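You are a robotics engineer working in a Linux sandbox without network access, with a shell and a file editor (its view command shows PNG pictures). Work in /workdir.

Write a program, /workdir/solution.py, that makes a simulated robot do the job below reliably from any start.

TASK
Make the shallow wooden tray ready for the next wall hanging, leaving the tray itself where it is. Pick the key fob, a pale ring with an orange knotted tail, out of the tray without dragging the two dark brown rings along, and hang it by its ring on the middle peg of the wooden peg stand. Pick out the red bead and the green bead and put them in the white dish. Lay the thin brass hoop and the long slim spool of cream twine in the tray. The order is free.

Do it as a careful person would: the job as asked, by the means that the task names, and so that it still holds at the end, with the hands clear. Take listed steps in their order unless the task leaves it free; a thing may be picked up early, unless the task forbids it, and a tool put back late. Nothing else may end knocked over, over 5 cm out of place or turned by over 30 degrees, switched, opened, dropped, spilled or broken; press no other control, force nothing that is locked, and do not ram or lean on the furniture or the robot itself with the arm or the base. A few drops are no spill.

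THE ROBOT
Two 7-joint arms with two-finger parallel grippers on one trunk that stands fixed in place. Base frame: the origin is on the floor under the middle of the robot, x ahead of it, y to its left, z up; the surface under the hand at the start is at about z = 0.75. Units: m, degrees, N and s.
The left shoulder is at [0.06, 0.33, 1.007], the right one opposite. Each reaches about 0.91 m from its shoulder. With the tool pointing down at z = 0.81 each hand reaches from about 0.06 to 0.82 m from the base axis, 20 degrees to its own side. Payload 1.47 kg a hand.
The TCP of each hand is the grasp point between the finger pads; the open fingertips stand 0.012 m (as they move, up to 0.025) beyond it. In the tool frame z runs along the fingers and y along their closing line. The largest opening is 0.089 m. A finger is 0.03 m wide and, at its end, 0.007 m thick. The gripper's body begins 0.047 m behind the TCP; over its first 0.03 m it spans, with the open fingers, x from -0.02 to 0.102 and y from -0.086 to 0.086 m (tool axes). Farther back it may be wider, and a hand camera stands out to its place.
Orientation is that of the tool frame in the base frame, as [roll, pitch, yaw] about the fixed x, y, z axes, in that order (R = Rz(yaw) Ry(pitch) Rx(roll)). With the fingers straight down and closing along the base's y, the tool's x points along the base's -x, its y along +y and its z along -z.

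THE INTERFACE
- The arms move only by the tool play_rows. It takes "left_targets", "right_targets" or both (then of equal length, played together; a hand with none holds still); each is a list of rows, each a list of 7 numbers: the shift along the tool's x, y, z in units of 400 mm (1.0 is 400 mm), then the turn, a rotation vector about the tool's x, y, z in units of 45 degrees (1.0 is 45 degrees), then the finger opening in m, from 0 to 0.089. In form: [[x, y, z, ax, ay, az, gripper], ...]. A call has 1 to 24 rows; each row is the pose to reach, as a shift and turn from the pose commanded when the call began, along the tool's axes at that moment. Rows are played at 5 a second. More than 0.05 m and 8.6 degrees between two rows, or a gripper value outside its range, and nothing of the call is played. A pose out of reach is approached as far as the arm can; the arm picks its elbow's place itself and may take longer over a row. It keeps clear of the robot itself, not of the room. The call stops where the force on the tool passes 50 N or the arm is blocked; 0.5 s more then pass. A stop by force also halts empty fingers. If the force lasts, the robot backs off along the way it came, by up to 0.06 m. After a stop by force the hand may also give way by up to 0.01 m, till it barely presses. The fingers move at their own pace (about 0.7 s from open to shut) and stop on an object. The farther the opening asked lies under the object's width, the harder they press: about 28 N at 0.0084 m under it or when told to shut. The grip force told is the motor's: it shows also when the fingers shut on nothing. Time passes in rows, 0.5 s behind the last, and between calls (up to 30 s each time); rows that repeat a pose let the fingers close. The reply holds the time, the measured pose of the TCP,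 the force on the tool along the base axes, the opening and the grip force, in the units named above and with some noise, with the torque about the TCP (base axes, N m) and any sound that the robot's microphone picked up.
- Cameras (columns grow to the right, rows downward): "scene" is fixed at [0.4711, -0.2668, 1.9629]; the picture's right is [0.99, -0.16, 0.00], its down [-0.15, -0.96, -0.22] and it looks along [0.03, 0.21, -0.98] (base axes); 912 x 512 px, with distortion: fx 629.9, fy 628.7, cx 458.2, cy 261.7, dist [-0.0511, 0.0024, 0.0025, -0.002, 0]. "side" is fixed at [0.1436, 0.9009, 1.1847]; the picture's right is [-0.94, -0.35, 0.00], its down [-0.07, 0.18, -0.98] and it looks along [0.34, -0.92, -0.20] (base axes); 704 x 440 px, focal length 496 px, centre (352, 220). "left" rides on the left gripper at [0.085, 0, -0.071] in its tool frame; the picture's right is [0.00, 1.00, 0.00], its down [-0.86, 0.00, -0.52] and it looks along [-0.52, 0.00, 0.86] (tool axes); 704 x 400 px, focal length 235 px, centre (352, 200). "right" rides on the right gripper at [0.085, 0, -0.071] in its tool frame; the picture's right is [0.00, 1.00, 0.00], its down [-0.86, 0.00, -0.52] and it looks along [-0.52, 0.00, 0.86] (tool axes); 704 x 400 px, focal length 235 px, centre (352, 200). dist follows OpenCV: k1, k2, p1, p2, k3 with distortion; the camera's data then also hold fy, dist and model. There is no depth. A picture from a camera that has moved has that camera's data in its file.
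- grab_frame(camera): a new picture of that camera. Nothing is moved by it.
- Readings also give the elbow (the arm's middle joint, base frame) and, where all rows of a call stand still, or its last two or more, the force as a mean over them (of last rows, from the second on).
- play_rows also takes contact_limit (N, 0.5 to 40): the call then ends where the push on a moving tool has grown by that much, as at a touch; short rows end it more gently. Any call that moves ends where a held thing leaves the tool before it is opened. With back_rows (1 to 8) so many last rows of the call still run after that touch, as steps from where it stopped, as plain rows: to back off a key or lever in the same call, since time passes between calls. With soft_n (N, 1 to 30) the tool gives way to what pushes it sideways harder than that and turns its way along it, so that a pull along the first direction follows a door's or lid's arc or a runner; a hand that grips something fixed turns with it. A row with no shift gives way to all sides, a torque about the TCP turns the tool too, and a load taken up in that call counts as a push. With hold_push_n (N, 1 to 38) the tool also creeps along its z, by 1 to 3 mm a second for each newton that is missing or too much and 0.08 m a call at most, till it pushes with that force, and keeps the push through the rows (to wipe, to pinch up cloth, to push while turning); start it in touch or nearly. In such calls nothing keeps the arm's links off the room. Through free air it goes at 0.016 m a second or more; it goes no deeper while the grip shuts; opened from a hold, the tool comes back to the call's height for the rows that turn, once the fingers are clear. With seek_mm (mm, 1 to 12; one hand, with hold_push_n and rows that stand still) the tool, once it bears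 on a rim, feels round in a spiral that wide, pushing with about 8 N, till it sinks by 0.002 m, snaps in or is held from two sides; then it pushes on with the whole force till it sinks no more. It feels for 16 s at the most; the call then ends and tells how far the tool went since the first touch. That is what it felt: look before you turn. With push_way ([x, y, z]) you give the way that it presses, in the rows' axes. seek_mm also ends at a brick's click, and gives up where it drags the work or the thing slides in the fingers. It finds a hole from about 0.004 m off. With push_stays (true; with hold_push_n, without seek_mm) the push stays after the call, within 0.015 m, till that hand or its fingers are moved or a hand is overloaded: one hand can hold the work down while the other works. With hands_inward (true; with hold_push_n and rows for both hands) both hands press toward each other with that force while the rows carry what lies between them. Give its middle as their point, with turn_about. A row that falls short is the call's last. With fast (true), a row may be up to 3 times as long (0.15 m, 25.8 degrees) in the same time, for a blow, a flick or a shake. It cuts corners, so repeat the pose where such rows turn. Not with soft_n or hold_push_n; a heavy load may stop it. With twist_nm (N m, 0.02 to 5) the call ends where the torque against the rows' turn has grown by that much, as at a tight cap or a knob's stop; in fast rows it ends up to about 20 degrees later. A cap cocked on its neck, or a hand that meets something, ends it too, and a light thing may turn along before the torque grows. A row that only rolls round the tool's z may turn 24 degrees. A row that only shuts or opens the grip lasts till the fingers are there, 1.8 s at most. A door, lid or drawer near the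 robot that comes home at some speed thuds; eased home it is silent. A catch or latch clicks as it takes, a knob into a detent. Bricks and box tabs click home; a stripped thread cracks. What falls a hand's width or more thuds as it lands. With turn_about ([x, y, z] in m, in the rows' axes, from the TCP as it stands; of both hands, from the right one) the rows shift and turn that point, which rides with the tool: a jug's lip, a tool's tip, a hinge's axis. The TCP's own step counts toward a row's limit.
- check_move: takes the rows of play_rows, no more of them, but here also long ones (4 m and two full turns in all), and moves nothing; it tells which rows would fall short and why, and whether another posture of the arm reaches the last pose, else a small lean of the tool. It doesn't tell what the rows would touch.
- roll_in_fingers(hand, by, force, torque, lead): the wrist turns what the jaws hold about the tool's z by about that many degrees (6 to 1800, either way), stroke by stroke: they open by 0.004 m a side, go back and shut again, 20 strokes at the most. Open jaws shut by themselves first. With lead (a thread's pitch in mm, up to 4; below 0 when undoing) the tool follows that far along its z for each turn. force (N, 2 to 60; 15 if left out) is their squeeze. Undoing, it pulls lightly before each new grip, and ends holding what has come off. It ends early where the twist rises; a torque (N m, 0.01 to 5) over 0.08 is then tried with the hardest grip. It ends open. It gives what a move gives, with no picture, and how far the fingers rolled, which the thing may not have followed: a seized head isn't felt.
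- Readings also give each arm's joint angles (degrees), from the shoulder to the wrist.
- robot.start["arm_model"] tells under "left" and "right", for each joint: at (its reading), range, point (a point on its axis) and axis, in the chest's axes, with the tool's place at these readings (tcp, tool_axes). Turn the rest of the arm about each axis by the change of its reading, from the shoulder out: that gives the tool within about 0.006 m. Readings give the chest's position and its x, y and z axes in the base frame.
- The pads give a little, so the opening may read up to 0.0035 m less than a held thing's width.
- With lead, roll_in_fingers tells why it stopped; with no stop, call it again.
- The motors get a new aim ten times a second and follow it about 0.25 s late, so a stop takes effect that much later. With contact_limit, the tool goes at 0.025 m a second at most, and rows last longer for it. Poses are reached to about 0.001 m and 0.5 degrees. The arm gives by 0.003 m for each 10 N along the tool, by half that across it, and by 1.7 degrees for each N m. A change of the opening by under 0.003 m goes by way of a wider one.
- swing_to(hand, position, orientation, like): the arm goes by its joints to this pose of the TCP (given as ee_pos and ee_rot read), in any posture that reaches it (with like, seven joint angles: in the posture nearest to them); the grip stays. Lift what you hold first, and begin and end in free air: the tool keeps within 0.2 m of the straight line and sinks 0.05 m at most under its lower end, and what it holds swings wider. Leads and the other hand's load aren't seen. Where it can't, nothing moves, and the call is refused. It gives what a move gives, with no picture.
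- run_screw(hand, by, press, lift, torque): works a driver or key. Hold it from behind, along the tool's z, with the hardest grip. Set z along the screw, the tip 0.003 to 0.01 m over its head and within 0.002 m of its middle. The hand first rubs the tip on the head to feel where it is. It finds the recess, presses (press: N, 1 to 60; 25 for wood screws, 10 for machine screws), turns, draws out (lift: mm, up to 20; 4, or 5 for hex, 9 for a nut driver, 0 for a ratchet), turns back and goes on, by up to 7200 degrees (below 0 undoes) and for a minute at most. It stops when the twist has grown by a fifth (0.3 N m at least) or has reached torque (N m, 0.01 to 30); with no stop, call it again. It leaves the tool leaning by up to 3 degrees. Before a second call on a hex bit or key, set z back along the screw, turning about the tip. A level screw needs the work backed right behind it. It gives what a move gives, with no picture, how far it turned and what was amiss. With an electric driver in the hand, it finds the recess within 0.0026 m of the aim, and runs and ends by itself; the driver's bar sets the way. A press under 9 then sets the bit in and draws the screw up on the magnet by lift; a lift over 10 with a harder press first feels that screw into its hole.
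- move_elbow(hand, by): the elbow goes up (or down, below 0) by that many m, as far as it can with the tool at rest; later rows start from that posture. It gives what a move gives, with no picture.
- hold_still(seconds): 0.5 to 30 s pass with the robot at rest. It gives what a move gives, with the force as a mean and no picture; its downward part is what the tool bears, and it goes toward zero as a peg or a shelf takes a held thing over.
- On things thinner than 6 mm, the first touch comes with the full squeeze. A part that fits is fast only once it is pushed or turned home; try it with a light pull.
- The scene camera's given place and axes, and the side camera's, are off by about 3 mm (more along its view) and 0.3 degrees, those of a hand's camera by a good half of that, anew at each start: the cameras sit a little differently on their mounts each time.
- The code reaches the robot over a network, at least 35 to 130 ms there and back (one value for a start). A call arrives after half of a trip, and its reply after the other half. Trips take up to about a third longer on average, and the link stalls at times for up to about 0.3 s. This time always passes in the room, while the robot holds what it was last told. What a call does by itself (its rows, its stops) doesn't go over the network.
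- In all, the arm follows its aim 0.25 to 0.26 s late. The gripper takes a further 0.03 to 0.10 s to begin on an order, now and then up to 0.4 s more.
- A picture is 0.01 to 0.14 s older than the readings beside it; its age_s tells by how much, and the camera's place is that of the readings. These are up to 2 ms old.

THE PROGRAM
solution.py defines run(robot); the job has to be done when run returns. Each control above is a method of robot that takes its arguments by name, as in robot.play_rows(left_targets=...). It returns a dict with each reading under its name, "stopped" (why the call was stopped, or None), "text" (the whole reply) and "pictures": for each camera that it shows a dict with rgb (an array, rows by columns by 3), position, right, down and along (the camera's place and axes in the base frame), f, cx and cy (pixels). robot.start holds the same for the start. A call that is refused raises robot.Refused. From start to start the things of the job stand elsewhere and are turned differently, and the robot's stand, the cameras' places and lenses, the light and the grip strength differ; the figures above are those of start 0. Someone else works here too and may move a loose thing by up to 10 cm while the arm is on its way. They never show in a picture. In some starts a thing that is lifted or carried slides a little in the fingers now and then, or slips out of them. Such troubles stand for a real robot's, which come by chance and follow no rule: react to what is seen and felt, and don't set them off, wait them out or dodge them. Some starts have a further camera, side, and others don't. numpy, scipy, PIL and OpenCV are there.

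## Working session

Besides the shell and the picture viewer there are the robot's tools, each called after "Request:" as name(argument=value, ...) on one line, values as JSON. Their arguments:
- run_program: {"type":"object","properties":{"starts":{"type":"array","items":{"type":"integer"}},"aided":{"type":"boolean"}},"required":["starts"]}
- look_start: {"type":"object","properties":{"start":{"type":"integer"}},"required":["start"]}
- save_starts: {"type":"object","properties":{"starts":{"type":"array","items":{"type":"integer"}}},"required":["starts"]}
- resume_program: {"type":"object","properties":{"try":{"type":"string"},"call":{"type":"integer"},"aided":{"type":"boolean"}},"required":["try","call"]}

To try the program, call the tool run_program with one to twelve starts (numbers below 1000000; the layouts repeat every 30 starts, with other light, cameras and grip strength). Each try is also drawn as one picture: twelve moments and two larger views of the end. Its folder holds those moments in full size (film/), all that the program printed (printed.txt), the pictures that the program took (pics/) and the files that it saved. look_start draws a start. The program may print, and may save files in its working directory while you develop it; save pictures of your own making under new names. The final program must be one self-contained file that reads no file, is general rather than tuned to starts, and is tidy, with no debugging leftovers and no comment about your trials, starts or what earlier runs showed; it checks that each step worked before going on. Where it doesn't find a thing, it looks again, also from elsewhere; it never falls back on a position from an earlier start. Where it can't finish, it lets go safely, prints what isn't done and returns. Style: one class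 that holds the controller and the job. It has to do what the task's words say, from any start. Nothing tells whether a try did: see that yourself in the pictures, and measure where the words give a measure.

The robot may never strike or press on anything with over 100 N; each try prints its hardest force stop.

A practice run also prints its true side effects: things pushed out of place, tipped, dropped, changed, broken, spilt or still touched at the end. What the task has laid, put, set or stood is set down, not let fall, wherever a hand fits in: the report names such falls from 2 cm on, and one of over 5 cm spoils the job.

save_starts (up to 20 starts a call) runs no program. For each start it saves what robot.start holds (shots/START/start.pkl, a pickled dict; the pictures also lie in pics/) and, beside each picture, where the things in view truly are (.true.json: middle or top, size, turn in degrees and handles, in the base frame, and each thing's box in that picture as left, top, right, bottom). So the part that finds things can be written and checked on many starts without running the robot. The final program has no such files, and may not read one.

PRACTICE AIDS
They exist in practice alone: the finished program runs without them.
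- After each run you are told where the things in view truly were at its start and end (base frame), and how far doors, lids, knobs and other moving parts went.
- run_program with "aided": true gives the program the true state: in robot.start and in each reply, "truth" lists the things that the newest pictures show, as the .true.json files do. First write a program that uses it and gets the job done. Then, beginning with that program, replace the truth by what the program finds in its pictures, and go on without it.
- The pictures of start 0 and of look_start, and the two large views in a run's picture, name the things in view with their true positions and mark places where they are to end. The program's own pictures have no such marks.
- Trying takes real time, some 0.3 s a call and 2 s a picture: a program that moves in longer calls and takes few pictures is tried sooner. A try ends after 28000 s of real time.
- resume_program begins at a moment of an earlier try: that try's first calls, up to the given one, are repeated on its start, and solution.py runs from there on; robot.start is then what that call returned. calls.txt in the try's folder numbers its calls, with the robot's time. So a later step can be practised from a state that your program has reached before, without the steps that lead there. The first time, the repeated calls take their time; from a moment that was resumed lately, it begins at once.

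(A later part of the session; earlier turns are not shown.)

Request:
run_program(starts=[4,5,6,7], aided=true)

```text
start 4: the program ran to its end; ended at 267 s after 121 calls; force stops 0; side effects: none; picture: runs/018_start4/film.png
truly, at the start (base frame, m): knotted key fob middle [0.355, 0.11, 0.761], turned 180.0 degrees; middle peg top [0.675, -0.13, 1.138], turned -90.0 degrees; wooden bead middle [0.28, 0.08, 0.767], turned 90.0 degrees; bead dish middle [0.51, -0.03, 0.767], turned 90.0 degrees; wooden bead middle [0.28, 0.145, 0.767], turned 90.0 degrees; brass hoop middle [0.389, -0.274, 0.752], turned 122.0 degrees; ring tray top [0.32, 0.07, 0.755], turned 90.0 degrees; twine spool middle [0.664, 0.32, 0.77], turned -124.0 degrees; ring tray middle [0.32, 0.07, 0.763], turned 90.0 degrees; small wooden ring middle [0.36, -0.01, 0.761], turned 90.0 degrees; large wooden ring middle [0.285, -0.005, 0.761], turned 90.0 degrees
truly, at the end (base frame, m): knotted key fob middle [0.686, -0.13, 1.078], turned -90.0 degrees; middle peg top [0.675, -0.13, 1.138], turned -90.0 degrees; wooden bead middle [0.486, -0.063, 0.766], turned 108.0 degrees; bead dish middle [0.51, -0.031, 0.767], turned 91.0 degrees; wooden bead middle [0.545, -0.022, 0.766], turned 121.0 degrees; brass hoop middle [0.323, 0.114, 0.758], turned 121.0 degrees; ring tray top [0.32, 0.07, 0.755], turned 90.0 degrees; twine spool middle [0.333, 0.097, 0.777], turned -155.0 degrees; ring tray middle [0.32, 0.07, 0.763], turned 90.0 degrees; small wooden ring middle [0.36, -0.01, 0.761], turned 90.0 degrees; large wooden ring middle [0.285, -0.005, 0.761], turned 90.0 degrees; working cord middle [0.362, 0.429, 0.752]; working cord middle [0.37, 0.421, 0.752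]; working cord middle [0.386, 0.414, 0.752]; working cord middle [0.377, 0.413, 0.752]; working cord middle [0.353, 0.438, 0.752]
truly, parts that move: phone side button slides from 0 (shut) to 1 (open) mm: -0 at the start, -0 to -0 on the way, -0 at the end
n=16 [0.293, 0.031, 0.865, 57.181, 25.05] e=[0.0, -0.9, 0.9] w=0.0885 F=[0.2, -0.1, 0.2] j=[35, -10, 26, 156, 17, 8, -13]   
   TRUTH pic 25 twine spool [0.338, 0.098, 0.85] -> [0.333, 0.097, 0.777] yaw -155.0 tilt 92
  pic 25 right
    find spool in 25 half 0.12: e=(1.7,1.6) a=124/-155 s=0.84 | e=(109.8,1.6) a=112/-155 s=0.40 0.5s
    find tray in 25 half 0.1: e=(1.8,-1.5) a=90/90 s=0.70 | e=(48.2,45.4) a=5/90 s=0.39 1.3s
    rings ['e=(0.3,-2.7) a=1/90 s=0.73', 'e=(-1.4,1.1) a=-1/90 s=0.92']
== spool
  t=244.2 r n=3 [0.291, 0.031, 0.865, 57.249, 25.05] e=[0.2, 0.1, -0.1] w=0.0885 F=[0.7, -0.1, 0.3] j=[35, -9, 26, 156, 17, 8, -12]   
  pic 26 right
    find spool in 26 half 0.12: e=(2.2,1.4) a=124/-155 s=0.84 | e=(111.1,-1.5) a=113/-155 s=0.39 0.5s
    find tray in 26 half 0.1: e=(0.8,-0.5) a=90/90 s=0.73 | e=(45.7,43.3) a=4/90 s=0.41 1.3s
    rings ['e=(0.3,-2.7) a=1/90 s=0.72', 'e=(-1.4,1.7) a=-2/90 s=0.91']
== hoop
  t=247.6 r n=3 [0.283, 0.045, 0.865, 59.26, 25.05] e=[0.2, -0.2, 0.7] w=0.0885 F=[0.1, -0.3, 0.3] j=[35, -8, 27, 155, 16, 8, -12]   
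  pic 27 right
    find hoop in 27 half 0.12: e=(1.3,0.0) a=-1/121 s=0.49 | e=(115.0,-16.5) a=-0/121 s=0.14 0.1s
    find tray in 27 half 0.1: e=(1.7,-1.5) a=90/90 s=0.71 | e=(45.5,42.5) a=3/90 s=0.36 1.4s
    rings ['e=(-0.5,-2.5) a=0/90 s=0.68', 'e=(-2.1,1.6) a=0/90 s=0.83']
== fob
  t=252.7 r n=14 [0.498, -0.129, 1.077, -0.206, 89.972] e=[1.1, 1.0, -0.5] w=0.0885 F=[-0.2, 0.7, 0.5] j=[8, 11, 43, 148, 51, -81, -23]   
  pic 28 right
    find stand in 28 half 0.12: e=(3.1,-0.6) a=-0/0 s=0.72 | e=(3.0,-0.6) a=-0/0 s=0.72 1.6s
    tail 1.00
== green bead
  t=258.3 swing [0.38, -0.44, 1.1, -0.026, 15.0] j=[-13, -39, -7, 133, 0, 72, -19] 
  t=261.7 r n=14 [0.479, -0.064, 0.865, 32.383, 24.9] e=[-0.3, 1.0, 0.4] w=0.0885 F=[-0.2, -0.2, -1.0] j=[7, 3, 24, 143, -4, 9, 3]   
  pic 29 right
    find green bead in 29 half 0.12: e=(1.4,0.9) a=2/121 s=0.89 | e=(-50.4,0.1) a=0/91 s=0.00 0.1s
    find dish in 29 half 0.1: e=(2.1,-2.3) a=1/91 s=0.81 0.1s
== red bead
  t=263.4 r n=4 [0.42, -0.106, 0.865, 31.9, 25.05] e=[0.3, -0.3, 0.1] w=0.0885 F=[-0.5, 0.1, 0.5] j=[13, -10, 22, 157, 17, 8, -13]   
  pic 30 right
    find red bead in 30 half 0.12: e=(1.8,0.2) a=2/108 s=0.97 | e=(-111.0,-45.6) a=0/91 s=0.00 0.0s
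    find dish in 30 half 0.1: e=(0.4,-2.9) a=1/91 s=0.84 0.1s
  t=267.0 r n=13 [0.38, -0.44, 1.099, -0.1, 15.05] e=[-0.2, 0.6, -1.1] w=0.0885 F=[0.0, 0.5, 0.3] j=[-14, -39, -6, 133, 1, 71, -19]   
All is in its place.

start 5: the program ran to its end; ended at 258 s after 130 calls; force stops 0; side effects: none; picture: runs/018_start5/film.png
truly, at the start (base frame, m): knotted key fob middle [0.288, -0.076, 0.761], turned -1.0 degrees; middle peg top [0.725, -0.18, 1.138], turned -90.0 degrees; wooden bead middle [0.363, -0.047, 0.767], turned -91.0 degrees; bead dish middle [0.56, -0.08, 0.767], turned 90.0 degrees; wooden bead middle [0.362, -0.112, 0.767], turned -91.0 degrees; brass hoop middle [0.349, -0.265, 0.752], turned -11.0 degrees; ring tray top [0.323, -0.037, 0.755], turned -91.0 degrees; twine spool middle [0.714, 0.27, 0.77], turned -124.0 degrees; ring tray middle [0.323, -0.037, 0.763], turned -91.0 degrees; small wooden ring middle [0.284, 0.044, 0.761], turned -91.0 degrees; large wooden ring middle [0.359, 0.038, 0.761], turned -91.0 degrees
truly, at the end (base frame, m): knotted key fob middle [0.737, -0.18, 1.078], turned -90.0 degrees; middle peg top [0.725, -0.18, 1.138], turned -90.0 degrees; wooden bead middle [0.54, -0.109, 0.766], turned -75.0 degrees; bead dish middle [0.56, -0.08, 0.767], turned 90.0 degrees; wooden bead middle [0.593, -0.063, 0.766], turned -51.0 degrees; brass hoop middle [0.311, -0.085, 0.758], turned -10.0 degrees; ring tray top [0.322, -0.037, 0.755], turned -91.0 degrees; twine spool middle [0.313, -0.077, 0.778], turned -140.0 degrees; ring tray middle [0.322, -0.037, 0.763], turned -91.0 degrees; small wooden ring middle [0.284, 0.044, 0.761], turned -91.0 degrees; large wooden ring middle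 [0.358, 0.038, 0.761], turned -91.0 degrees; working cord middle [0.403, 0.388, 0.752]; working cord middle [0.412, 0.379, 0.752]; half-knotted macrame middle [0.432, 0.533, 0.762], turned 90.0 degrees; working cord middle [0.42, 0.371, 0.752]; working cord middle [0.427, 0.363, 0.752]
truly, parts that move: phone side button slides from 0 (shut) to 1 (open) mm: -0 at the start, -0 to -0 on the way, -0 at the end
4, -2.1, 0.4] w=0.0887 F=[0.5, -0.5, -0.5] j=[43, -42, 4, 176, 5, 28, -4]   
   TRUTH pic 26 twine spool [0.31, -0.074, 0.813] -> [0.313, -0.077, 0.778] yaw -140.0 tilt 90
  pic 26 right
    find spool in 26 half 0.12: e=(-1.2,-1.3) a=134/-140 s=0.87 | e=(-57.7,137.0) a=0/-140 s=0.24 0.6s
    find tray in 26 half 0.1: e=(-0.8,-0.4) a=89/-91 s=0.71 | e=(38.3,-43.4) a=177/-91 s=0.46 1.4s
    rings ['e=(-1.1,-5.4) a=2/-91 s=0.76', 'e=(-1.4,-6.2) a=-4/-91 s=0.80']
== spool
  t=237.2 r n=3 [0.264, -0.125, 0.865, 45.035, 17.224] e=[0.1, 1.2, 0.6] w=0.0887 F=[0.8, -0.4, 0.1] j=[42, -42, 4, 176, 5, 29, -4]   
  pic 27 right
    find spool in 27 half 0.12: e=(-1.5,-0.3) a=133/-140 s=0.87 | e=(-54.2,137.1) a=0/-140 s=0.22 0.4s
    find tray in 27 half 0.1: e=(-0.6,-0.4) a=89/-91 s=0.69 | e=(38.3,-43.0) a=177/-91 s=0.45 1.1s
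    rings ['e=(-1.1,-5.4) a=2/-91 s=0.76', 'e=(-1.4,-6.1) a=-0/-91 s=0.83']
== hoop
  t=240.0 r n=3 [0.264, -0.131, 0.865, 44.198, 16.28] e=[0.0, -0.2, 0.1] w=0.0887 F=[-0.1, 0.0, -0.4] j=[42, -43, 4, 176, 5, 31, -3]   
  pic 28 right
    find hoop in 28 half 0.12: e=(0.2,-0.6) a=1/-10 s=0.53 | e=(-19.8,156.6) a=-0/-10 s=0.20 0.0s
    find tray in 28 half 0.1: e=(-0.4,-0.4) a=89/-91 s=0.67 | e=(39.9,-41.2) a=178/-91 s=0.46 1.0s
    rings ['e=(-1.1,-5.4) a=2/-91 s=0.76', 'e=(-1.3,-5.9) a=2/-91 s=0.86']
== fob
  t=244.6 r n=14 [0.543, -0.179, 1.077, -0.581, 89.901] e=[0.8, -0.3, 0.1] w=0.0887 F=[0.1, -0.4, -0.1] j=[-26, 18, 66, 148, 38, -81, -28]   
  pic 29 right
    find stand in 29 half 0.12: e=(-1.1,-1.1) a=-1/0 s=0.68 | e=(-1.0,-1.1) a=-1/0 s=0.68 1.3s
    tail 1.00
== green bead
  t=249.9 swing [0.38, -0.44, 1.1, 0.074, 15.0] j=[8, -42, -21, 133, -12, 73, -7] 
  t=253.0 r n=13 [0.519, -0.099, 0.864, 26.578, 24.95] e=[-0.7, 0.3, -1.9] w=0.0887 F=[-1.0, -0.6, 0.2] j=[30, 6, -3, 139, 1, 10, 0]   
  pic 30 right
    find green bead in 30 half 0.12: e=(-1.0,-0.2) a=3/-51 s=0.87 | e=(-51.5,3.8) a=0/90 s=0.00 0.1s
    find dish in 30 half 0.1: e=(-0.8,-1.9) a=2/90 s=0.80 0.1s
== red bead
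  t=254.6 r n=4 [0.467, -0.142, 0.865, 24.681, 25.0] e=[0.5, 1.3, 0.9] w=0.0887 F=[-0.1, -0.3, 0.1] j=[29, -5, -4, 153, -2, 8, 2]   
  pic 31 right
    find red bead in 31 half 0.12: e=(-1.0,-0.4) a=2/-75 s=0.99 | e=(-108.5,-38.9) a=0/90 s=0.00 0.1s
    find dish in 31 half 0.1: e=(-2.8,-2.3) a=3/90 s=0.85 0.1s
  t=257.8 r n=12 [0.38, -0.441, 1.1, 0.089, 15.05] e=[0.8, -1.8, 0.0] w=0.0887 F=[-0.2, 0.0, -0.1] j=[8, -42, -21, 132, -11, 73, -8]   
All is in its place.

start 6: the program ran to its end; ended at 240 s after 119 calls; force stops 0; side effects: none; picture: runs/018_start6/film.png
truly, at the start (base frame, m): knotted key fob middle [0.361, -0.051, 0.761], turned 13.0 degrees; middle peg top [0.775, -0.23, 1.138], turned -90.0 degrees; wooden bead middle [0.428, -0.006, 0.767], turned -77.0 degrees; bead dish middle [0.61, -0.13, 0.767], turned 90.0 degrees; wooden bead middle [0.442, -0.069, 0.767], turned -77.0 degrees; brass hoop middle [0.439, -0.343, 0.752], turned -137.0 degrees; ring tray top [0.387, -0.005, 0.755], turned -77.0 degrees; twine spool middle [0.764, 0.22, 0.77], turned -124.0 degrees; ring tray middle [0.387, -0.005, 0.763], turned -77.0 degrees; small wooden ring middle [0.331, 0.065, 0.761], turned -77.0 degrees; large wooden ring middle [0.405, 0.076, 0.761], turned -77.0 degrees
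truly, at the end (base frame, m): knotted key fob middle [0.786, -0.23, 1.078], turned -90.0 degrees; middle peg top [0.775, -0.23, 1.138], turned -90.0 degrees; wooden bead middle [0.594, -0.151, 0.766], turned -64.0 degrees; bead dish middle [0.61, -0.13, 0.767], turned 90.0 degrees; wooden bead middle [0.647, -0.118, 0.766], turned -83.0 degrees; brass hoop middle [0.388, -0.051, 0.758], turned -138.0 degrees; ring tray top [0.387, -0.005, 0.755], turned -78.0 degrees; twine spool middle [0.378, -0.044, 0.778], turned -134.0 degrees; ring tray middle [0.387, -0.005, 0.763], turned -78.0 degrees; small wooden ring middle [0.331, 0.065, 0.761], turned -78.0 degrees; large wooden ring middle [0.405, 0.076, 0.761], turned -78.0 degrees; half-knotted macrame middle [0.482, 0.483, 0.762], turned 90.0 degrees; working cord middle [0.343, 0.464, 0.741]; working cord middle [0.349, 0.434, 0.738]; working cord middle [0.341, 0.444, 0.733]; working cord middle [0.338, 0.479, 0.734]
truly, parts that move: phone side button slides from 0 (shut) to 1 (open) mm: -0 at the start, -0 to -0 on the way, -0 at the end
F=[-1.1, -0.4, 0.6] j=[37, -26, 9, 171, 12, 11, -8]   
   TRUTH pic 24 twine spool [0.381, -0.045, 0.813] -> [0.378, -0.044, 0.778] yaw -134.0 tilt 90
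  pic 24 right
    find spool in 24 half 0.12: e=(-2.1,-0.6) a=140/-134 s=0.87 | e=(31.3,50.7) a=102/-134 s=0.27 0.6s
    find tray in 24 half 0.1: e=(-2.8,-0.0) a=103/-78 s=0.76 | e=(45.5,-30.8) a=12/-78 s=0.51 1.4s
    rings ['e=(-3.5,-5.4) a=1/-78 s=0.86', 'e=(-4.8,-4.8) a=-1/-78 s=0.84']
== spool
  t=219.6 r n=3 [0.317, -0.098, 0.865, 42.063, 25.05] e=[1.0, 0.1, 0.9] w=0.0887 F=[-0.1, 0.2, 0.5] j=[38, -28, 7, 172, 13, 11, -9]   
  pic 25 right
    find spool in 25 half 0.12: e=(-2.1,0.0) a=140/-134 s=0.84 | e=(84.6,-46.4) a=162/-134 s=0.34 0.6s
    find tray in 25 half 0.1: e=(-2.6,-0.1) a=103/-78 s=0.76 | e=(45.6,-30.6) a=12/-78 s=0.51 1.5s
    rings ['e=(-2.8,-4.9) a=1/-78 s=0.80', 'e=(-4.2,-4.9) a=0/-78 s=0.83']
== hoop
  t=223.1 r n=3 [0.325, -0.103, 0.865, 40.59, 25.05] e=[-1.0, -0.6, -0.1] w=0.0887 F=[0.4, -0.6, -0.5] j=[36, -27, 8, 172, 12, 10, -8]   
  pic 26 right
    find hoop in 26 half 0.12: e=(-1.5,0.2) a=-1/-138 s=0.64 | e=(85.4,76.7) a=1/-138 s=0.14 0.1s
    find tray in 26 half 0.1: e=(-2.9,0.1) a=103/-78 s=0.76 | e=(45.1,-30.5) a=12/-78 s=0.51 1.2s
    rings ['e=(-3.2,-4.8) a=3/-78 s=0.86', 'e=(-4.4,-4.7) a=0/-78 s=0.84']
== fob
  t=227.7 r n=13 [0.59, -0.229, 1.077, -0.092, 89.906] e=[-1.8, -1.0, 0.3] w=0.0887 F=[0.0, 0.0, -0.2] j=[21, 9, 1, 148, 24, -69, -9]   
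  pic 27 right
    find stand in 27 half 0.12: e=(-1.7,1.5) a=0/0 s=0.67 | e=(-2.0,1.0) a=0/0 s=0.67 1.0s
    tail 1.00
== green bead
  t=232.3 swing [0.38, -0.44, 1.1, -0.026, 15.1] j=[-8, -40, -10, 133, -2, 72, -16] 
  t=235.5 r n=13 [0.57, -0.144, 0.865, 19.909, 25.0] e=[-0.1, 3.0, -0.5] w=0.0887 F=[0.9, 0.9, -1.3] j=[9, 11, 10, 133, -7, 12, 5]   
  pic 28 right
    find green bead in 28 half 0.12: e=(-1.3,0.9) a=2/-83 s=0.92 | e=(-51.3,0.4) a=0/90 s=0.00 0.0s
    find dish in 28 half 0.1: e=(-1.6,0.6) a=1/90 s=0.77 0.0s
== red bead
  t=237.0 r n=4 [0.517, -0.177, 0.865, 18.689, 25.05] e=[-0.1, -0.8, -0.8] w=0.0887 F=[-0.1, 0.2, 0.3] j=[6, 1, 12, 146, 1, 8, -1]   
  pic 29 right
    find red bead in 29 half 0.12: e=(-0.8,0.1) a=0/-64 s=0.91 | e=(-102.7,-37.6) a=0/90 s=0.00 0.0s
    find dish in 29 half 0.1: e=(-3.5,-1.0) a=3/90 s=0.80 | e=(-27.7,50.1) a=2/90 s=0.28 0.0s
  t=240.2 r n=12 [0.379, -0.439, 1.101, 0.037, 15.0] e=[-1.6, 1.1, 1.4] w=0.0887 F=[0.6, -0.1, 0.1] j=[-9, -40, -9, 133, -2, 72, -17]   
All is in its place.

start 7: the program ran to its end; ended at 337 s after 188 calls; force stops 0; side effects: none; picture: runs/018_start7/film.png
truly, at the start (base frame, m): knotted key fob middle [0.447, 0.032, 0.761], turned 171.0 degrees; middle peg top [0.775, -0.23, 1.138], turned -90.0 degrees; wooden bead middle [0.368, 0.014, 0.767], turned 81.0 degrees; bead dish middle [0.61, -0.13, 0.767], turned 90.0 degrees; wooden bead middle [0.378, 0.078, 0.767], turned 81.0 degrees; brass hoop middle [0.407, -0.394, 0.752], turned 3.0 degrees; ring tray top [0.406, -0.002, 0.755], turned 81.0 degrees; twine spool middle [0.764, 0.22, 0.77], turned -124.0 degrees; ring tray middle [0.406, -0.002, 0.763], turned 81.0 degrees; small wooden ring middle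 [0.433, -0.087, 0.761], turned 81.0 degrees; large wooden ring middle [0.36, -0.071, 0.761], turned 81.0 degrees
truly, at the end (base frame, m): knotted key fob middle [0.786, -0.23, 1.078], turned -91.0 degrees; middle peg top [0.775, -0.23, 1.138], turned -90.0 degrees; wooden bead middle [0.592, -0.155, 0.766], turned 113.0 degrees; bead dish middle [0.61, -0.13, 0.767], turned 90.0 degrees; wooden bead middle [0.645, -0.122, 0.766], turned 125.0 degrees; brass hoop middle [0.398, -0.42, 0.752], turned 6.0 degrees; ring tray top [0.406, -0.002, 0.755], turned 81.0 degrees; twine spool middle [0.394, 0.019, 0.775], turned -161.0 degrees; ring tray middle [0.406, -0.002, 0.763], turned 81.0 degrees; small wooden ring middle [0.433, -0.087, 0.761], turned 81.0 degrees; large wooden ring middle [0.36, -0.071, 0.761], turned 81.0 degrees; half-knotted macrame middle [0.482, 0.483, 0.762], turned 90.0 degrees; working cord middle [0.343, 0.464, 0.741]; working cord middle [0.35, 0.434, 0.738]; working cord middle [0.341, 0.444, 0.733]; working cord middle [0.339, 0.479, 0.734]
truly, parts that move: phone side button slides from 0 (shut) to 1 (open) mm: -0 at the start, -0 to -0 on the way, -0 at the end
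] e=[0.0, 0.2, -0.1] w=0.0501 F=[0.4, -0.1, -0.1] j=[7, 13, 33, 142, 5, 14, -37]   
  t=310.3 l n=5 [0.395, 0.019, 0.828, -71.572, 15.0] e=[-0.4, -0.0, 0.6] w=0.0501 F=[0.1, -0.4, -0.1] j=[4, 6, 37, 142, 12, 21, -42]   
  t=313.9 l n=15 [0.38, 0.441, 1.1, -0.026, 15.1] e=[0.2, 1.5, -1.0] w=0.0501 F=[0.3, 0.1, -0.3] j=[-31, -39, 5, 133, 11, 72, -28]   
  t=317.2 r n=14 [0.341, -0.04, 0.866, 45.962, 25.1] e=[1.4, 1.9, 2.2] w=0.0887 F=[0.4, -0.4, -0.3] j=[36, -14, 13, 161, 14, 8, -10]   
   TRUTH pic 37 twine spool [0.397, 0.02, 0.815] -> [0.394, 0.019, 0.775] yaw -161.0 tilt 90
  pic 37 right
    find spool in 37 half 0.12: e=(-1.0,-0.7) a=112/-161 s=0.87 | e=(129.6,-23.6) a=116/-161 s=0.35 0.4s
    find tray in 37 half 0.1: e=(-0.8,-1.3) a=81/81 s=0.70 | e=(-55.6,42.0) a=171/81 s=0.35 1.1s
    rings ['e=(-1.9,-1.9) a=-1/81 s=0.66', 'e=(-4.0,-0.2) a=0/81 s=0.74']
== spool
  t=320.0 r n=3 [0.338, -0.04, 0.865, 46.163, 25.1] e=[0.3, 0.3, 0.1] w=0.0887 F=[0.3, 0.3, 0.6] j=[36, -14, 13, 162, 14, 7, -10]   
  pic 38 right
    find spool in 38 half 0.12: e=(-1.3,-0.7) a=111/-161 s=0.84 | e=(128.8,-26.6) a=114/-161 s=0.36 0.4s
    find tray in 38 half 0.1: e=(-1.3,-1.0) a=81/81 s=0.71 | e=(-19.9,-110.9) a=78/81 s=0.39 1.0s
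    rings ['e=(-2.4,-2.0) a=1/81 s=0.69', 'e=(-4.3,0.0) a=1/81 s=0.75']
== fob
  t=324.7 r n=13 [0.594, -0.229, 1.076, -0.167, 89.856] e=[-3.9, 0.1, -2.2] w=0.0887 F=[-0.7, -0.2, 0.5] j=[26, 10, -4, 147, 23, -68, -8]   
  pic 39 right
    find stand in 39 half 0.12: e=(2.4,-0.5) a=-0/0 s=0.63 | e=(2.5,-0.4) a=-0/0 s=0.63 1.1s
    tail 1.00
== green bead
  t=329.4 swing [0.379, -0.44, 1.1, 0.174, 15.0] j=[-3, -40, -13, 133, -5, 72, -14] 
  t=332.5 r n=13 [0.568, -0.149, 0.866, 19.51, 24.95] e=[-0.3, 0.6, 1.4] w=0.0887 F=[0.6, 0.2, -0.4] j=[14, 10, 5, 134, -3, 12, 2]   
  pic 40 right
    find green bead in 40 half 0.12: e=(-0.7,-0.6) a=2/125 s=0.96 | e=(-48.0,-3.3) a=0/90 s=0.00 0.1s
    find dish in 40 half 0.1: e=(-0.1,-0.9) a=1/90 s=0.81 0.1s
== red bead
  t=334.1 r n=4 [0.516, -0.18, 0.865, 18.175, 25.1] e=[1.5, 0.7, -0.6] w=0.0887 F=[-0.4, 0.5, 0.3] j=[13, 0, 6, 146, 0, 8, 0]   
  pic 41 right
    find red bead in 41 half 0.12: e=(0.0,0.0) a=1/113 s=0.90 | e=(-100.0,-36.0) a=0/90 s=0.00 0.0s
    find dish in 41 half 0.1: e=(-2.0,-2.6) a=1/90 s=0.76 | e=(-30.4,0.7) a=3/90 s=0.33 0.0s
  t=337.3 r n=12 [0.38, -0.441, 1.098, 0.076, 15.0] e=[0.5, -2.0, -3.7] w=0.0887 F=[-0.3, 0.8, 0.1] j=[-4, -40, -13, 134, -4, 71, -14]   
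Not in its place: hoop.
```

```bash
cd /workdir/runs; sed -n '/^== hoop/,/^== spool/p' 018_start7/printed.txt | head -120 | cut -c1-170; for s in 4 5 6; do grep -E "^[a-z ]+:|held spool|held ring|find stand" 018_start$s/printed.txt | cut -c1-150; done
```

```text
== hoop
    find hoop in left half 0.6: e=(-4.0,-4.1) a=0/3 s=0.73 | e=(-57.8,936.2) a=-1/3 s=0.10 0.1s
    find hoop in right half 0.6: e=(2.2,-1.1) a=1/3 s=0.62 | e=(-97.4,56.2) a=-1/3 s=0.06 0.1s
  t=144.1 swing [0.38, -0.44, 1.1, 0.074, 15.0] j=[-4, -40, -13, 133, -5, 72, -14] 
  t=146.4 r n=9 [0.338, -0.386, 0.865, -11.131, 16.011] e=[-1.5, -1.3, 0.1] w=0.0893 F=[0.6, -0.3, 0.6] j=[-8, -43, -5, 176, -6, 32, 3]   
  pic 16 right
    find hoop in 16 half 0.12: e=(-0.8,-0.1) a=1/3 s=0.83 | e=(-107.2,39.8) a=0/3 s=0.09 0.0s
  t=148.2 r n=5 [0.399, -0.452, 0.827, -8.743, -0.0] e=[2.8, -0.2, -1.9] w=0.0195 F=[0.1, 0.6, -0.6] j=[-6, -6, -14, 150, -2, 36, -10]   
  pic 17 right
    find hoop in 17 half 0.02: e=(-1.2,-1.0) a=2/3 s=0.82 0.0s
  t=149.3 r n=2 [0.397, -0.453, 0.828, -8.743, -0.0] e=[-0.3, 0.2, -0.6] w=0.0195 F=[0.4, 0.0, 0.9] j=[-7, -7, -14, 150, -2, 36, -10]   
  t=151.6 r n=9 [0.396, -0.452, 0.783, -8.721, -0.05] e=[-1.3, 1.6, 0.9] w=0.0195 F=[-0.5, -0.2, 0.6] j=[-6, 1, -14, 152, 1, 27, -12] {'contact_limit': 2}  
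  t=153.3 r n=7 [0.396, -0.452, 0.775, -9.1, -0.1] e=[0.5, 0.1, 8.3] w=0.0195 F=[-0.6, 0.4, 0.6] j=[-6, 2, -14, 152, 1, 26, -12] {'contact_limit': 2} stopped in row 6 (ri
  t=154.5 r n=3 [0.397, -0.452, 0.774, -9.1, -0.05] e=[0.2, 0.0, 1.4] w=0.0195 F=[-0.5, -0.3, 1.9] j=[-6, 2, -14, 152, 1, 26, -12]   
  t=156.4 r n=5 [0.396, -0.452, 0.775, -9.1, -0.025] e=[-0.9, 0.0, 0.2] w=0.0048 F=[0.4, 0.0, 3.7] j=[-6, 2, -14, 152, 1, 25, -12]   
hoop: the fingers do not hold it.
  t=158.2 r n=5 [0.396, -0.452, 0.775, -9.1, -0.013] e=[-0.5, 0.1, 0.5] w=0.0166 F=[-0.3, 0.9, 4.6] j=[-6, 2, -14, 152, 1, 26, -12]   
  t=159.9 r n=6 [0.396, -0.453, 0.827, -9.1, -0.006] e=[-0.6, -1.0, -2.0] w=0.0166 F=[-0.5, -0.1, 1.3] j=[-7, -7, -14, 151, -3, 36, -9]   
  t=161.5 r n=5 [0.341, -0.382, 0.865, -10.501, 16.308] e=[-0.5, 1.0, 0.8] w=0.0887 F=[0.0, -0.1, -0.5] j=[-7, -43, -5, 176, -6, 31, 4]   
   TRUTH pic 18 brass hoop [0.407, -0.394, 0.752] -> [0.404, -0.396, 0.752] yaw 5.0 tilt 0
  pic 18 right
    find hoop in 18 half 0.12: e=(-0.8,-0.1) a=-2/5 s=0.84 | e=(-48.1,104.0) a=0/5 s=0.11 0.0s
  t=163.2 r n=5 [0.391, -0.455, 0.828, -12.199, -0.05] e=[0.1, -1.6, 1.0] w=0.0198 F=[-0.3, -0.4, -0.4] j=[-7, -8, -14, 151, -3, 37, -6]   
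  pic 19 right
    find hoop in 19 half 0.02: e=(-1.1,-0.8) a=-1/5 s=0.83 0.0s
  t=164.2 r n=2 [0.391, -0.455, 0.828, -12.199, -0.05] e=[0.3, -0.3, -0.1] w=0.0198 F=[0.2, -0.1, 0.0] j=[-7, -8, -14, 151, -3, 37, -6]   
  t=166.6 r n=9 [0.391, -0.454, 0.782, -12.15, -0.075] e=[1.5, 0.3, -1.9] w=0.0198 F=[0.4, -0.8, -0.1] j=[-7, 1, -14, 153, 0, 27, -9] {'contact_limit': 2}  
  t=168.1 r n=7 [0.391, -0.454, 0.775, -12.1, -0.1] e=[-0.3, 0.7, 8.1] w=0.0198 F=[-0.1, 1.1, -0.2] j=[-7, 2, -14, 153, 1, 26, -9] {'contact_limit': 2} stopped in row 5 (
  t=169.3 r n=3 [0.391, -0.454, 0.774, -12.1, -0.05] e=[0.1, 0.1, 1.4] w=0.0198 F=[-1.1, -0.4, 4.0] j=[-7, 2, -14, 153, 1, 25, -9]   
  t=171.4 r n=5 [0.391, -0.454, 0.774, -12.1, 0.075] e=[-0.5, -0.2, 0.4] w=0.0053 F=[0.5, -0.4, 4.2] j=[-7, 2, -14, 153, 1, 25, -9]   
hoop: the fingers do not hold it.
  t=173.8 r n=5 [0.39, -0.454, 0.775, -12.1, 0.088] e=[-0.6, -0.5, 0.8] w=0.0168 F=[-0.7, -1.4, 1.6] j=[-7, 2, -14, 153, 1, 25, -9]   
  t=175.5 r n=6 [0.391, -0.454, 0.826, -12.1, 0.144] e=[0.2, 0.3, -4.1] w=0.0168 F=[0.2, -0.6, 0.1] j=[-7, -8, -14, 152, -3, 35, -6]   
  t=177.1 r n=5 [0.339, -0.384, 0.865, -10.968, 16.037] e=[-0.1, -0.1, -0.1] w=0.0888 F=[-0.3, 0.6, 0.2] j=[-7, -43, -6, 176, -7, 31, 5]   
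   TRUTH pic 20 brass hoop [0.404, -0.396, 0.752] -> [0.403, -0.399, 0.752] yaw 4.0 tilt 0
  pic 20 right
    find hoop in 20 half 0.12: e=(-1.1,0.1) a=2/4 s=0.79 | e=(-61.8,96.5) a=1/4 s=0.11 0.0s
  t=178.9 r n=5 [0.392, -0.458, 0.828, -8.451, -0.0] e=[-1.9, -1.0, 0.4] w=0.0195 F=[0.1, -0.2, -0.2] j=[-6, -8, -16, 151, -4, 37, -10]   
  pic 21 right
    find hoop in 21 half 0.02: e=(-1.1,-0.8) a=4/4 s=0.82 0.0s
  t=179.9 r n=2 [0.393, -0.458, 0.828, -8.451, -0.0] e=[0.1, -0.3, -0.2] w=0.0195 F=[-0.2, -0.6, 0.3] j=[-6, -7, -15, 151, -4, 36, -10]   
  t=182.3 r n=9 [0.395, -0.458, 0.783, -8.476, -0.0] e=[2.8, 0.1, 0.1] w=0.0195 F=[-0.2, -0.4, 0.2] j=[-5, 1, -16, 152, 0, 27, -12] {'contact_limit': 2}  
  t=183.9 r n=7 [0.396, -0.457, 0.776, -8.401, -0.2] e=[1.3, 1.1, 8.5] w=0.0195 F=[0.0, 0.1, 0.7] j=[-5, 3, -15, 152, 2, 26, -14] {'contact_limit': 2} stopped in row 5 (r
  t=185.0 r n=3 [0.396, -0.457, 0.775, -8.4, -0.1] e=[0.0, 0.1, 1.3] w=0.0195 F=[-1.1, -0.9, 4.4] j=[-5, 3, -15, 152, 2, 26, -13]   
  t=187.0 r n=5 [0.396, -0.457, 0.775, -8.35, -0.0] e=[-0.5, 0.7, 0.2] w=0.0054 F=[0.2, 0.7, 4.7] j=[-5, 2, -15, 152, 2, 25, -14]   
hoop: the fingers do not hold it.
  t=189.1 r n=5 [0.395, -0.457, 0.775, -8.375, -0.0] e=[-0.7, 0.3, 0.5] w=0.0169 F=[-0.7, 0.2, 1.7] j=[-5, 2, -15, 152, 2, 26, -13]   
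  t=190.9 r n=6 [0.395, -0.457, 0.828, -8.388, 0.05] e=[-0.9, -1.8, 0.1] w=0.0169 F=[-0.6, 0.3, 0.6] j=[-6, -7, -15, 151, -3, 36, -10]   
  t=192.4 r n=5 [0.341, -0.384, 0.865, -11.2, 16.228] e=[2.4, 3.2, -0.8] w=0.0884 F=[-0.9, -0.2, -0.1] j=[-7, -42, -6, 175, -7, 30, 6]   
  pic 22 right
    find hoop in 22 half 0.12: e=(-0.7,-0.4) a=1/4 s=0.84 | e=(-78.5,82.9) a=0/4 s=0.12 0.0s
  t=194.2 r n=5 [0.392, -0.459, 0.828, -8.829, -0.2] e=[-1.5, 0.4, 0.6] w=0.0204 F=[0.2, 0.3, 0.5] j=[-6, -8, -16, 151, -4, 37, -9]   
  pic 23 right
    find hoop in 23 half 0.02: e=(-0.9,-1.4) a=-0/4 s=0.81 0.0s
  t=195.2 r n=2 [0.393, -0.46, 0.828, -8.829, -0.15] e=[-0.2, -0.5, -0.7] w=0.0204 F=[-0.2, 0.4, -0.5] j=[-6, -7, -16, 150, -4, 37, -10]   
  t=197.7 r n=9 [0.393, -0.461, 0.783, -8.815, -0.175] e=[0.0, -1.6, -0.6] w=0.0204 F=[-0.5, -0.5, -0.2] j=[-5, 1, -16, 152, 1, 27, -14] {'contact_limit': 2}  
  t=199.2 r n=7 [0.393, -0.462, 0.775, -8.8, -0.1] e=[0.0, -1.1, 8.2] w=0.0204 F=[-0.3, -0.1, -0.6] j=[-5, 2, -16, 152, 2, 26, -14] {'contact_limit': 2} stopped in row 5 
  t=200.3 r n=3 [0.393, -0.462, 0.774, -8.801, 0.05] e=[0.4, -0.1, 1.5] w=0.0198 F=[1.3, 0.1, 2.2] j=[-5, 2, -16, 152, 1, 25, -13]   
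  t=201.9 r n=5 [0.393, -0.462, 0.775, -8.851, 0.075] e=[0.2, 0.1, 0.2] w=0.0047 F=[0.0, 1.8, 2.3] j=[-5, 2, -16, 152, 1, 25, -13]   
hoop: the fingers do not hold it.
  t=203.9 r n=5 [0.393, -0.462, 0.775, -8.925, 0.037] e=[-0.4, -0.3, 0.6] w=0.0169 F=[-0.1, 0.2, 3.5] j=[-5, 2, -16, 152, 2, 26, -14]   
  t=205.7 r n=6 [0.392, -0.461, 0.827, -8.913, -0.031] e=[-1.2, 1.0, -1.3] w=0.0165 F=[0.2, -0.1, 0.4] j=[-6, -7, -16, 151, -3, 36, -10]   
  t=207.2 r n=5 [0.338, -0.389, 0.864, -12.142, 16.101] e=[-1.1, 1.9, -1.5] w=0.0886 F=[-0.4, -0.5, -0.3] j=[-8, -43, -6, 176, -8, 31, 6]   
   TRUTH pic 24 brass hoop [0.403, -0.4, 0.752] -> [0.401, -0.406, 0.752] yaw 5.0 tilt 0
  pic 24 right
    find hoop in 24 half 0.12: e=(-0.5,0.5) a=-1/5 s=0.81 | e=(-102.8,49.8) a=0/5 s=0.09 0.0s
  t=209.0 r n=5 [0.39, -0.464, 0.828, -11.12, -0.05] e=[1.1, -1.9, 0.4] w=0.0195 F=[-0.8, 0.7, -0.3] j=[-6, -8, -17, 151, -4, 37, -8]   
  pic 25 right
    find hoop in 25 half 0.02: e=(-0.5,-0.4) a=-1/5 s=0.83 0.0s
  t=210.1 r n=2 [0.389, -0.464, 0.828, -11.12, 0.0] e=[0.3, -0.3, 0.1] w=0.0195 F=[0.0, 0.1, 0.2] j=[-6, -8, -16, 151, -4, 37, -8]   
  t=212.6 r n=10 [0.389, -0.464, 0.784, -11.16, -0.0] e=[0.1, -0.0, 1.7] w=0.0195 F=[0.1, 0.8, 0.6] j=[-5, 0, -17, 152, 0, 27, -11] {'contact_limit': 2}  
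  t=214.3 r n=7 [0.39, -0.464, 0.775, -11.1, -0.0] e=[0.6, -0.0, 8.2] w=0.0195 F=[-0.4, 0.1, 0.2] j=[-5, 2, -16, 152, 1, 26, -12] {'contact_limit': 2} stopped in row 5 (r
  t=215.4 r n=3 [0.39, -0.465, 0.774, -11.1, 0.05] e=[0.1, -0.1, 1.5] w=0.0195 F=[0.0, 0.0, 2.9] j=[-6, 2, -16, 152, 2, 25, -13]   
  t=217.0 r n=5 [0.39, -0.464, 0.775, -11.15, 0.075] e=[0.8, 0.2, 0.3] w=0.0044 F=[-0.9, -1.1, 4.5] j=[-6, 2, -16, 152, 2, 25, -13]   
hoop: the fingers do not hold it.
  t=219.0 r n=5 [0.39, -0.464, 0.775, -11.125, 0.087] e=[0.2, 0.1, 0.6] w=0.0158 F=[0.5, 0.9, 4.4] j=[-6, 2, -16, 152, 2, 25, -13]   
  t=220.7 r n=6 [0.39, -0.464, 0.829, -11.112, 0.044] e=[-1.7, -0.1, 1.1] w=0.016 F=[-0.5, -1.0, 0.6] j=[-6, -8, -16, 151, -4, 37, -8]   
  t=222.3 r n=5 [0.338, -0.392, 0.866, -12.687, 16.159] e=[0.7, -0.4, 1.4] w=0.089 F=[-0.6, 0.9, 0.4] j=[-8, -43, -8, 175, -9, 32, 6]   
   TRUTH pic 26 brass hoop [0.401, -0.406, 0.752] -> [0.402, -0.409, 0.752] yaw 4.0 tilt 0
  pic 26 right
    find hoop in 26 half 0.12: e=(-1.0,0.4) a=0/4 s=0.82 | e=(-60.5,-95.9) a=-0/4 s=0.11 0.1s
  t=224.1 r n=5 [0.391, -0.467, 0.827, -9.737, 0.0] e=[0.6, 0.4, -1.6] w=0.0196 F=[0.2, -0.1, 0.9] j=[-5, -7, -18, 150, -4, 36, -10]   
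  pic 27 right
    find hoop in 27 half 0.02: e=(-1.2,-0.6) a=1/4 s=0.80 0.0s
  t=225.2 r n=2 [0.391, -0.468, 0.827, -9.787, -0.0] e=[0.3, 0.5, -1.5] w=0.0196 F=[-0.6, 0.4, 0.4] j=[-5, -7, -18, 151, -4, 36, -10]   
  t=227.5 r n=9 [0.39, -0.468, 0.782, -9.744, -0.0] e=[-1.6, -0.5, -1.2] w=0.0196 F=[0.3, -0.1, -0.2] j=[-5, 1, -18, 152, 0, 27, -13] {'contact_limit': 2}  
  t=229.1 r n=7 [0.39, -0.468, 0.775, -9.7, 0.0] e=[0.3, -0.2, 8.1] w=0.0196 F=[-0.6, 0.0, 0.7] j=[-5, 2, -18, 152, 2, 26, -14] {'contact_limit': 2} stopped in row 5 (rig
  t=230.3 r n=3 [0.391, -0.468, 0.774, -9.7, 0.0] e=[0.2, 0.3, 1.4] w=0.0194 F=[-2.2, 0.1, 5.8] j=[-4, 2, -18, 152, 2, 26, -14]   
  t=232.2 r n=5 [0.391, -0.468, 0.775, -9.75, -0.0] e=[0.7, 0.0, 0.6] w=0.004 F=[-0.7, -0.6, 4.6] j=[-4, 3, -18, 152, 2, 25, -14]   
hoop: the fingers do not hold it.
  t=234.4 r n=5 [0.391, -0.468, 0.775, -9.725, -0.0] e=[0.1, -0.1, 0.7] w=0.0161 F=[-0.9, -0.7, 1.5] j=[-4, 3, -18, 152, 2, 26, -14]   
  t=236.2 r n=6 [0.39, -0.468, 0.827, -9.763, 0.0] e=[-2.5, -0.6, -2.7] w=0.0161 F=[0.6, 0.5, 0.5] j=[-5, -7, -18, 151, -4, 36, -10]   
  t=237.7 r n=5 [0.337, -0.394, 0.865, -13.249, 16.147] e=[0.1, 0.8, 0.5] w=0.0888 F=[-0.4, -1.0, -0.1] j=[-8, -43, -8, 176, -9, 31, 6]   
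   TRUTH pic 28 brass hoop [0.402, -0.409, 0.752] -> [0.401, -0.412, 0.752] yaw 5.0 tilt 0
  pic 28 right
    find hoop in 28 half 0.12: e=(-1.2,0.4) a=-1/5 s=0.79 | e=(-96.3,62.7) a=-2/5 s=0.10 0.1s
  t=239.6 r n=5 [0.389, -0.47, 0.827, -11.044, -0.0] e=[0.6, 0.0, -1.6] w=0.0206 F=[-0.8, 0.1, -0.2] j=[-5, -7, -18, 151, -4, 36, -9]   
  pic 29 right
    find hoop in 29 half 0.02: e=(-1.4,-0.5) a=0/5 s=0.81 0.0s
  t=240.7 r n=2 [0.389, -0.47, 0.828, -11.044, -0.0] e=[0.5, 0.2, -0.3] w=0.0206 F=[-0.4, -0.1, 0.2] j=[-5, -8, -18, 151, -4, 36, -9]   
  t=243.0 r n=9 [0.388, -0.471, 0.783, -11.022, -0.0] e=[-0.9, -1.2, -0.6] w=0.0206 F=[0.4, -0.2, 0.2] j=[-5, 1, -18, 152, 1, 27, -13] {'contact_limit': 2}  
  t=244.7 r n=7 [0.388, -0.471, 0.775, -11.0, 0.0] e=[-0.2, 0.2, 8.3] w=0.0206 F=[0.5, 0.1, 1.5] j=[-5, 2, -18, 152, 2, 26, -14] {'contact_limit': 2} stopped in row 6 (ri
  t=245.8 r n=3 [0.388, -0.471, 0.775, -11.05, -0.05] e=[0.1, 0.1, 1.5] w=0.0206 F=[-1.0, 0.6, 1.9] j=[-5, 2, -18, 152, 1, 26, -13]   
  t=247.4 r n=5 [0.388, -0.47, 0.775, -11.025, -0.075] e=[0.3, 0.4, 0.4] w=0.0049 F=[-1.2, 1.1, 4.5] j=[-5, 2, -18, 152, 1, 26, -13]   
hoop: the fingers do not hold it.
  t=249.4 r n=5 [0.388, -0.471, 0.775, -11.062, -0.038] e=[0.3, -0.1, 0.5] w=0.0168 F=[-1.0, 0.1, 5.4] j=[-5, 2, -18, 152, 1, 26, -13]   
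  t=251.1 r n=6 [0.389, -0.47, 0.827, -11.081, 0.031] e=[0.5, 0.3, -2.2] w=0.0168 F=[0.3, 0.1, -0.8] j=[-6, -7, -18, 151, -3, 36, -10]   
  t=252.7 r n=5 [0.335, -0.397, 0.864, -13.572, 15.974] e=[-2.1, 1.3, -1.1] w=0.0888 F=[0.0, -0.6, -1.0] j=[-8, -44, -8, 176, -10, 32, 6]   
   TRUTH pic 30 brass hoop [0.401, -0.412, 0.752] -> [0.4, -0.415, 0.752] yaw 5.0 tilt 0
  pic 30 right
    find hoop in 30 half 0.12: e=(-0.7,0.4) a=1/5 s=0.78 | e=(-93.9,-65.4) a=-0/5 s=0.11 0.1s
  t=254.5 r n=5 [0.39, -0.472, 0.828, -9.116, -0.1] e=[0.3, 2.7, -0.7] w=0.0196 F=[0.1, 0.8, 0.1] j=[-4, -7, -19, 150, -4, 37, -11]   
  pic 31 right
    find hoop in 31 half 0.02: e=(-1.7,-0.6) a=1/5 s=0.83 0.0s
  t=255.6 r n=2 [0.389, -0.474, 0.828, -9.066, -0.1] e=[0.2, -0.1, -0.8] w=0.0196 F=[-0.1, -0.6, 0.9] j=[-4, -7, -20, 150, -4, 37, -12]   
  t=257.9 r n=9 [0.389, -0.475, 0.783, -9.033, -0.05] e=[0.0, -2.6, -0.2] w=0.0196 F=[0.2, -0.2, 0.1] j=[-4, 1, -20, 152, 1, 27, -16] {'contact_limit': 2}  
  t=259.5 r n=7 [0.39, -0.476, 0.776, -8.9, 0.0] e=[0.4, -0.6, 8.5] w=0.0196 F=[-1.6, -0.6, 0.7] j=[-4, 3, -20, 152, 2, 26, -17] {'contact_limit': 2} stopped in row 5 (ri
  t=260.7 r n=3 [0.39, -0.476, 0.775, -8.9, -0.0] e=[0.0, -0.1, 1.4] w=0.0196 F=[-1.1, -0.1, 2.3] j=[-4, 3, -20, 152, 2, 26, -17]   
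  t=262.8 r n=5 [0.39, -0.476, 0.775, -8.95, -0.0] e=[0.1, -0.0, 0.4] w=0.0044 F=[0.6, 0.1, 1.8] j=[-4, 3, -20, 152, 2, 26, -17]   
hoop: the fingers do not hold it.
    find stand in 13 half 0.13: e=(2.4,-0.4) a=-1/0 s=0.69 | e=(2.4,-0.4) a=-1/0 s=0.69 0.9s
    held ring [47.4  1.3 22.7] [([0.496, -0.129, 1.096], -90.0, 88)]
    find stand in 14 half 0.02: e=(1.5,-0.8) a=0/0 s=0.66 | e=(1.5,-0.8) a=0/0 s=0.66 0.4s
    held ring [48.   1.  24.5] [([0.586, -0.127, 1.097], -91.0, 88)]
    find stand in 15 half 0.12: e=(3.1,-0.8) a=-0/0 s=0.73 | e=(3.1,-0.7) a=-0/0 s=0.73 0.8s
    held spool 4.0 [(np.complex128(3.9-0.7j), 90)]
    find stand in 28 half 0.12: e=(3.1,-0.6) a=-0/0 s=0.72 | e=(3.0,-0.6) a=-0/0 s=0.72 1.6s
    find stand in 13 half 0.13: e=(-2.0,-2.2) a=1/0 s=0.62 | e=(-2.0,-2.2) a=1/0 s=0.62 0.9s
    held ring [47.4  0.5 16.8] [([0.547, -0.173, 1.097], -91.0, 91)]
    find stand in 14 half 0.02: e=(-2.7,-1.0) a=-1/0 s=0.58 | e=(-2.8,-1.0) a=-1/0 s=0.58 0.4s
    held ring [48.3  0.6 17.6] [([0.635, -0.183, 1.097], -90.0, 91)]
    find stand in 15 half 0.12: e=(-1.6,-0.6) a=-1/0 s=0.66 | e=(-1.7,-0.6) a=-1/0 s=0.66 0.9s
hoop: the fingers do not hold it.
    held spool -0.5 [(np.complex128(1.3+0.7j), 90)]
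    find stand in 29 half 0.12: e=(-1.1,-1.1) a=-1/0 s=0.68 | e=(-1.0,-1.1) a=-1/0 s=0.68 1.3s
    find stand in 13 half 0.13: e=(-3.5,2.0) a=-0/0 s=0.63 | e=(-3.6,1.9) a=-0/0 s=0.63 0.9s
    held ring [49.3 -0.5  8.8] [([0.599, -0.231, 1.099], -91.0, 90)]
    find stand in 14 half 0.02: e=(-2.5,1.3) a=-0/0 s=0.62 | e=(-2.5,1.2) a=-0/0 s=0.62 0.4s
    held ring [51.6 -0.7 16.9] [([0.692, -0.228, 1.097], -91.0, 90)]
    find stand in 15 half 0.12: e=(-2.7,1.3) a=-0/0 s=0.67 | e=(-2.7,1.3) a=-0/0 s=0.67 0.8s
    held spool 2.5 [(np.complex128(2.7-0.9j), 90)]
    find stand in 27 half 0.12: e=(-1.7,1.5) a=0/0 s=0.67 | e=(-2.0,1.0) a=0/0 s=0.67 1.0s
```

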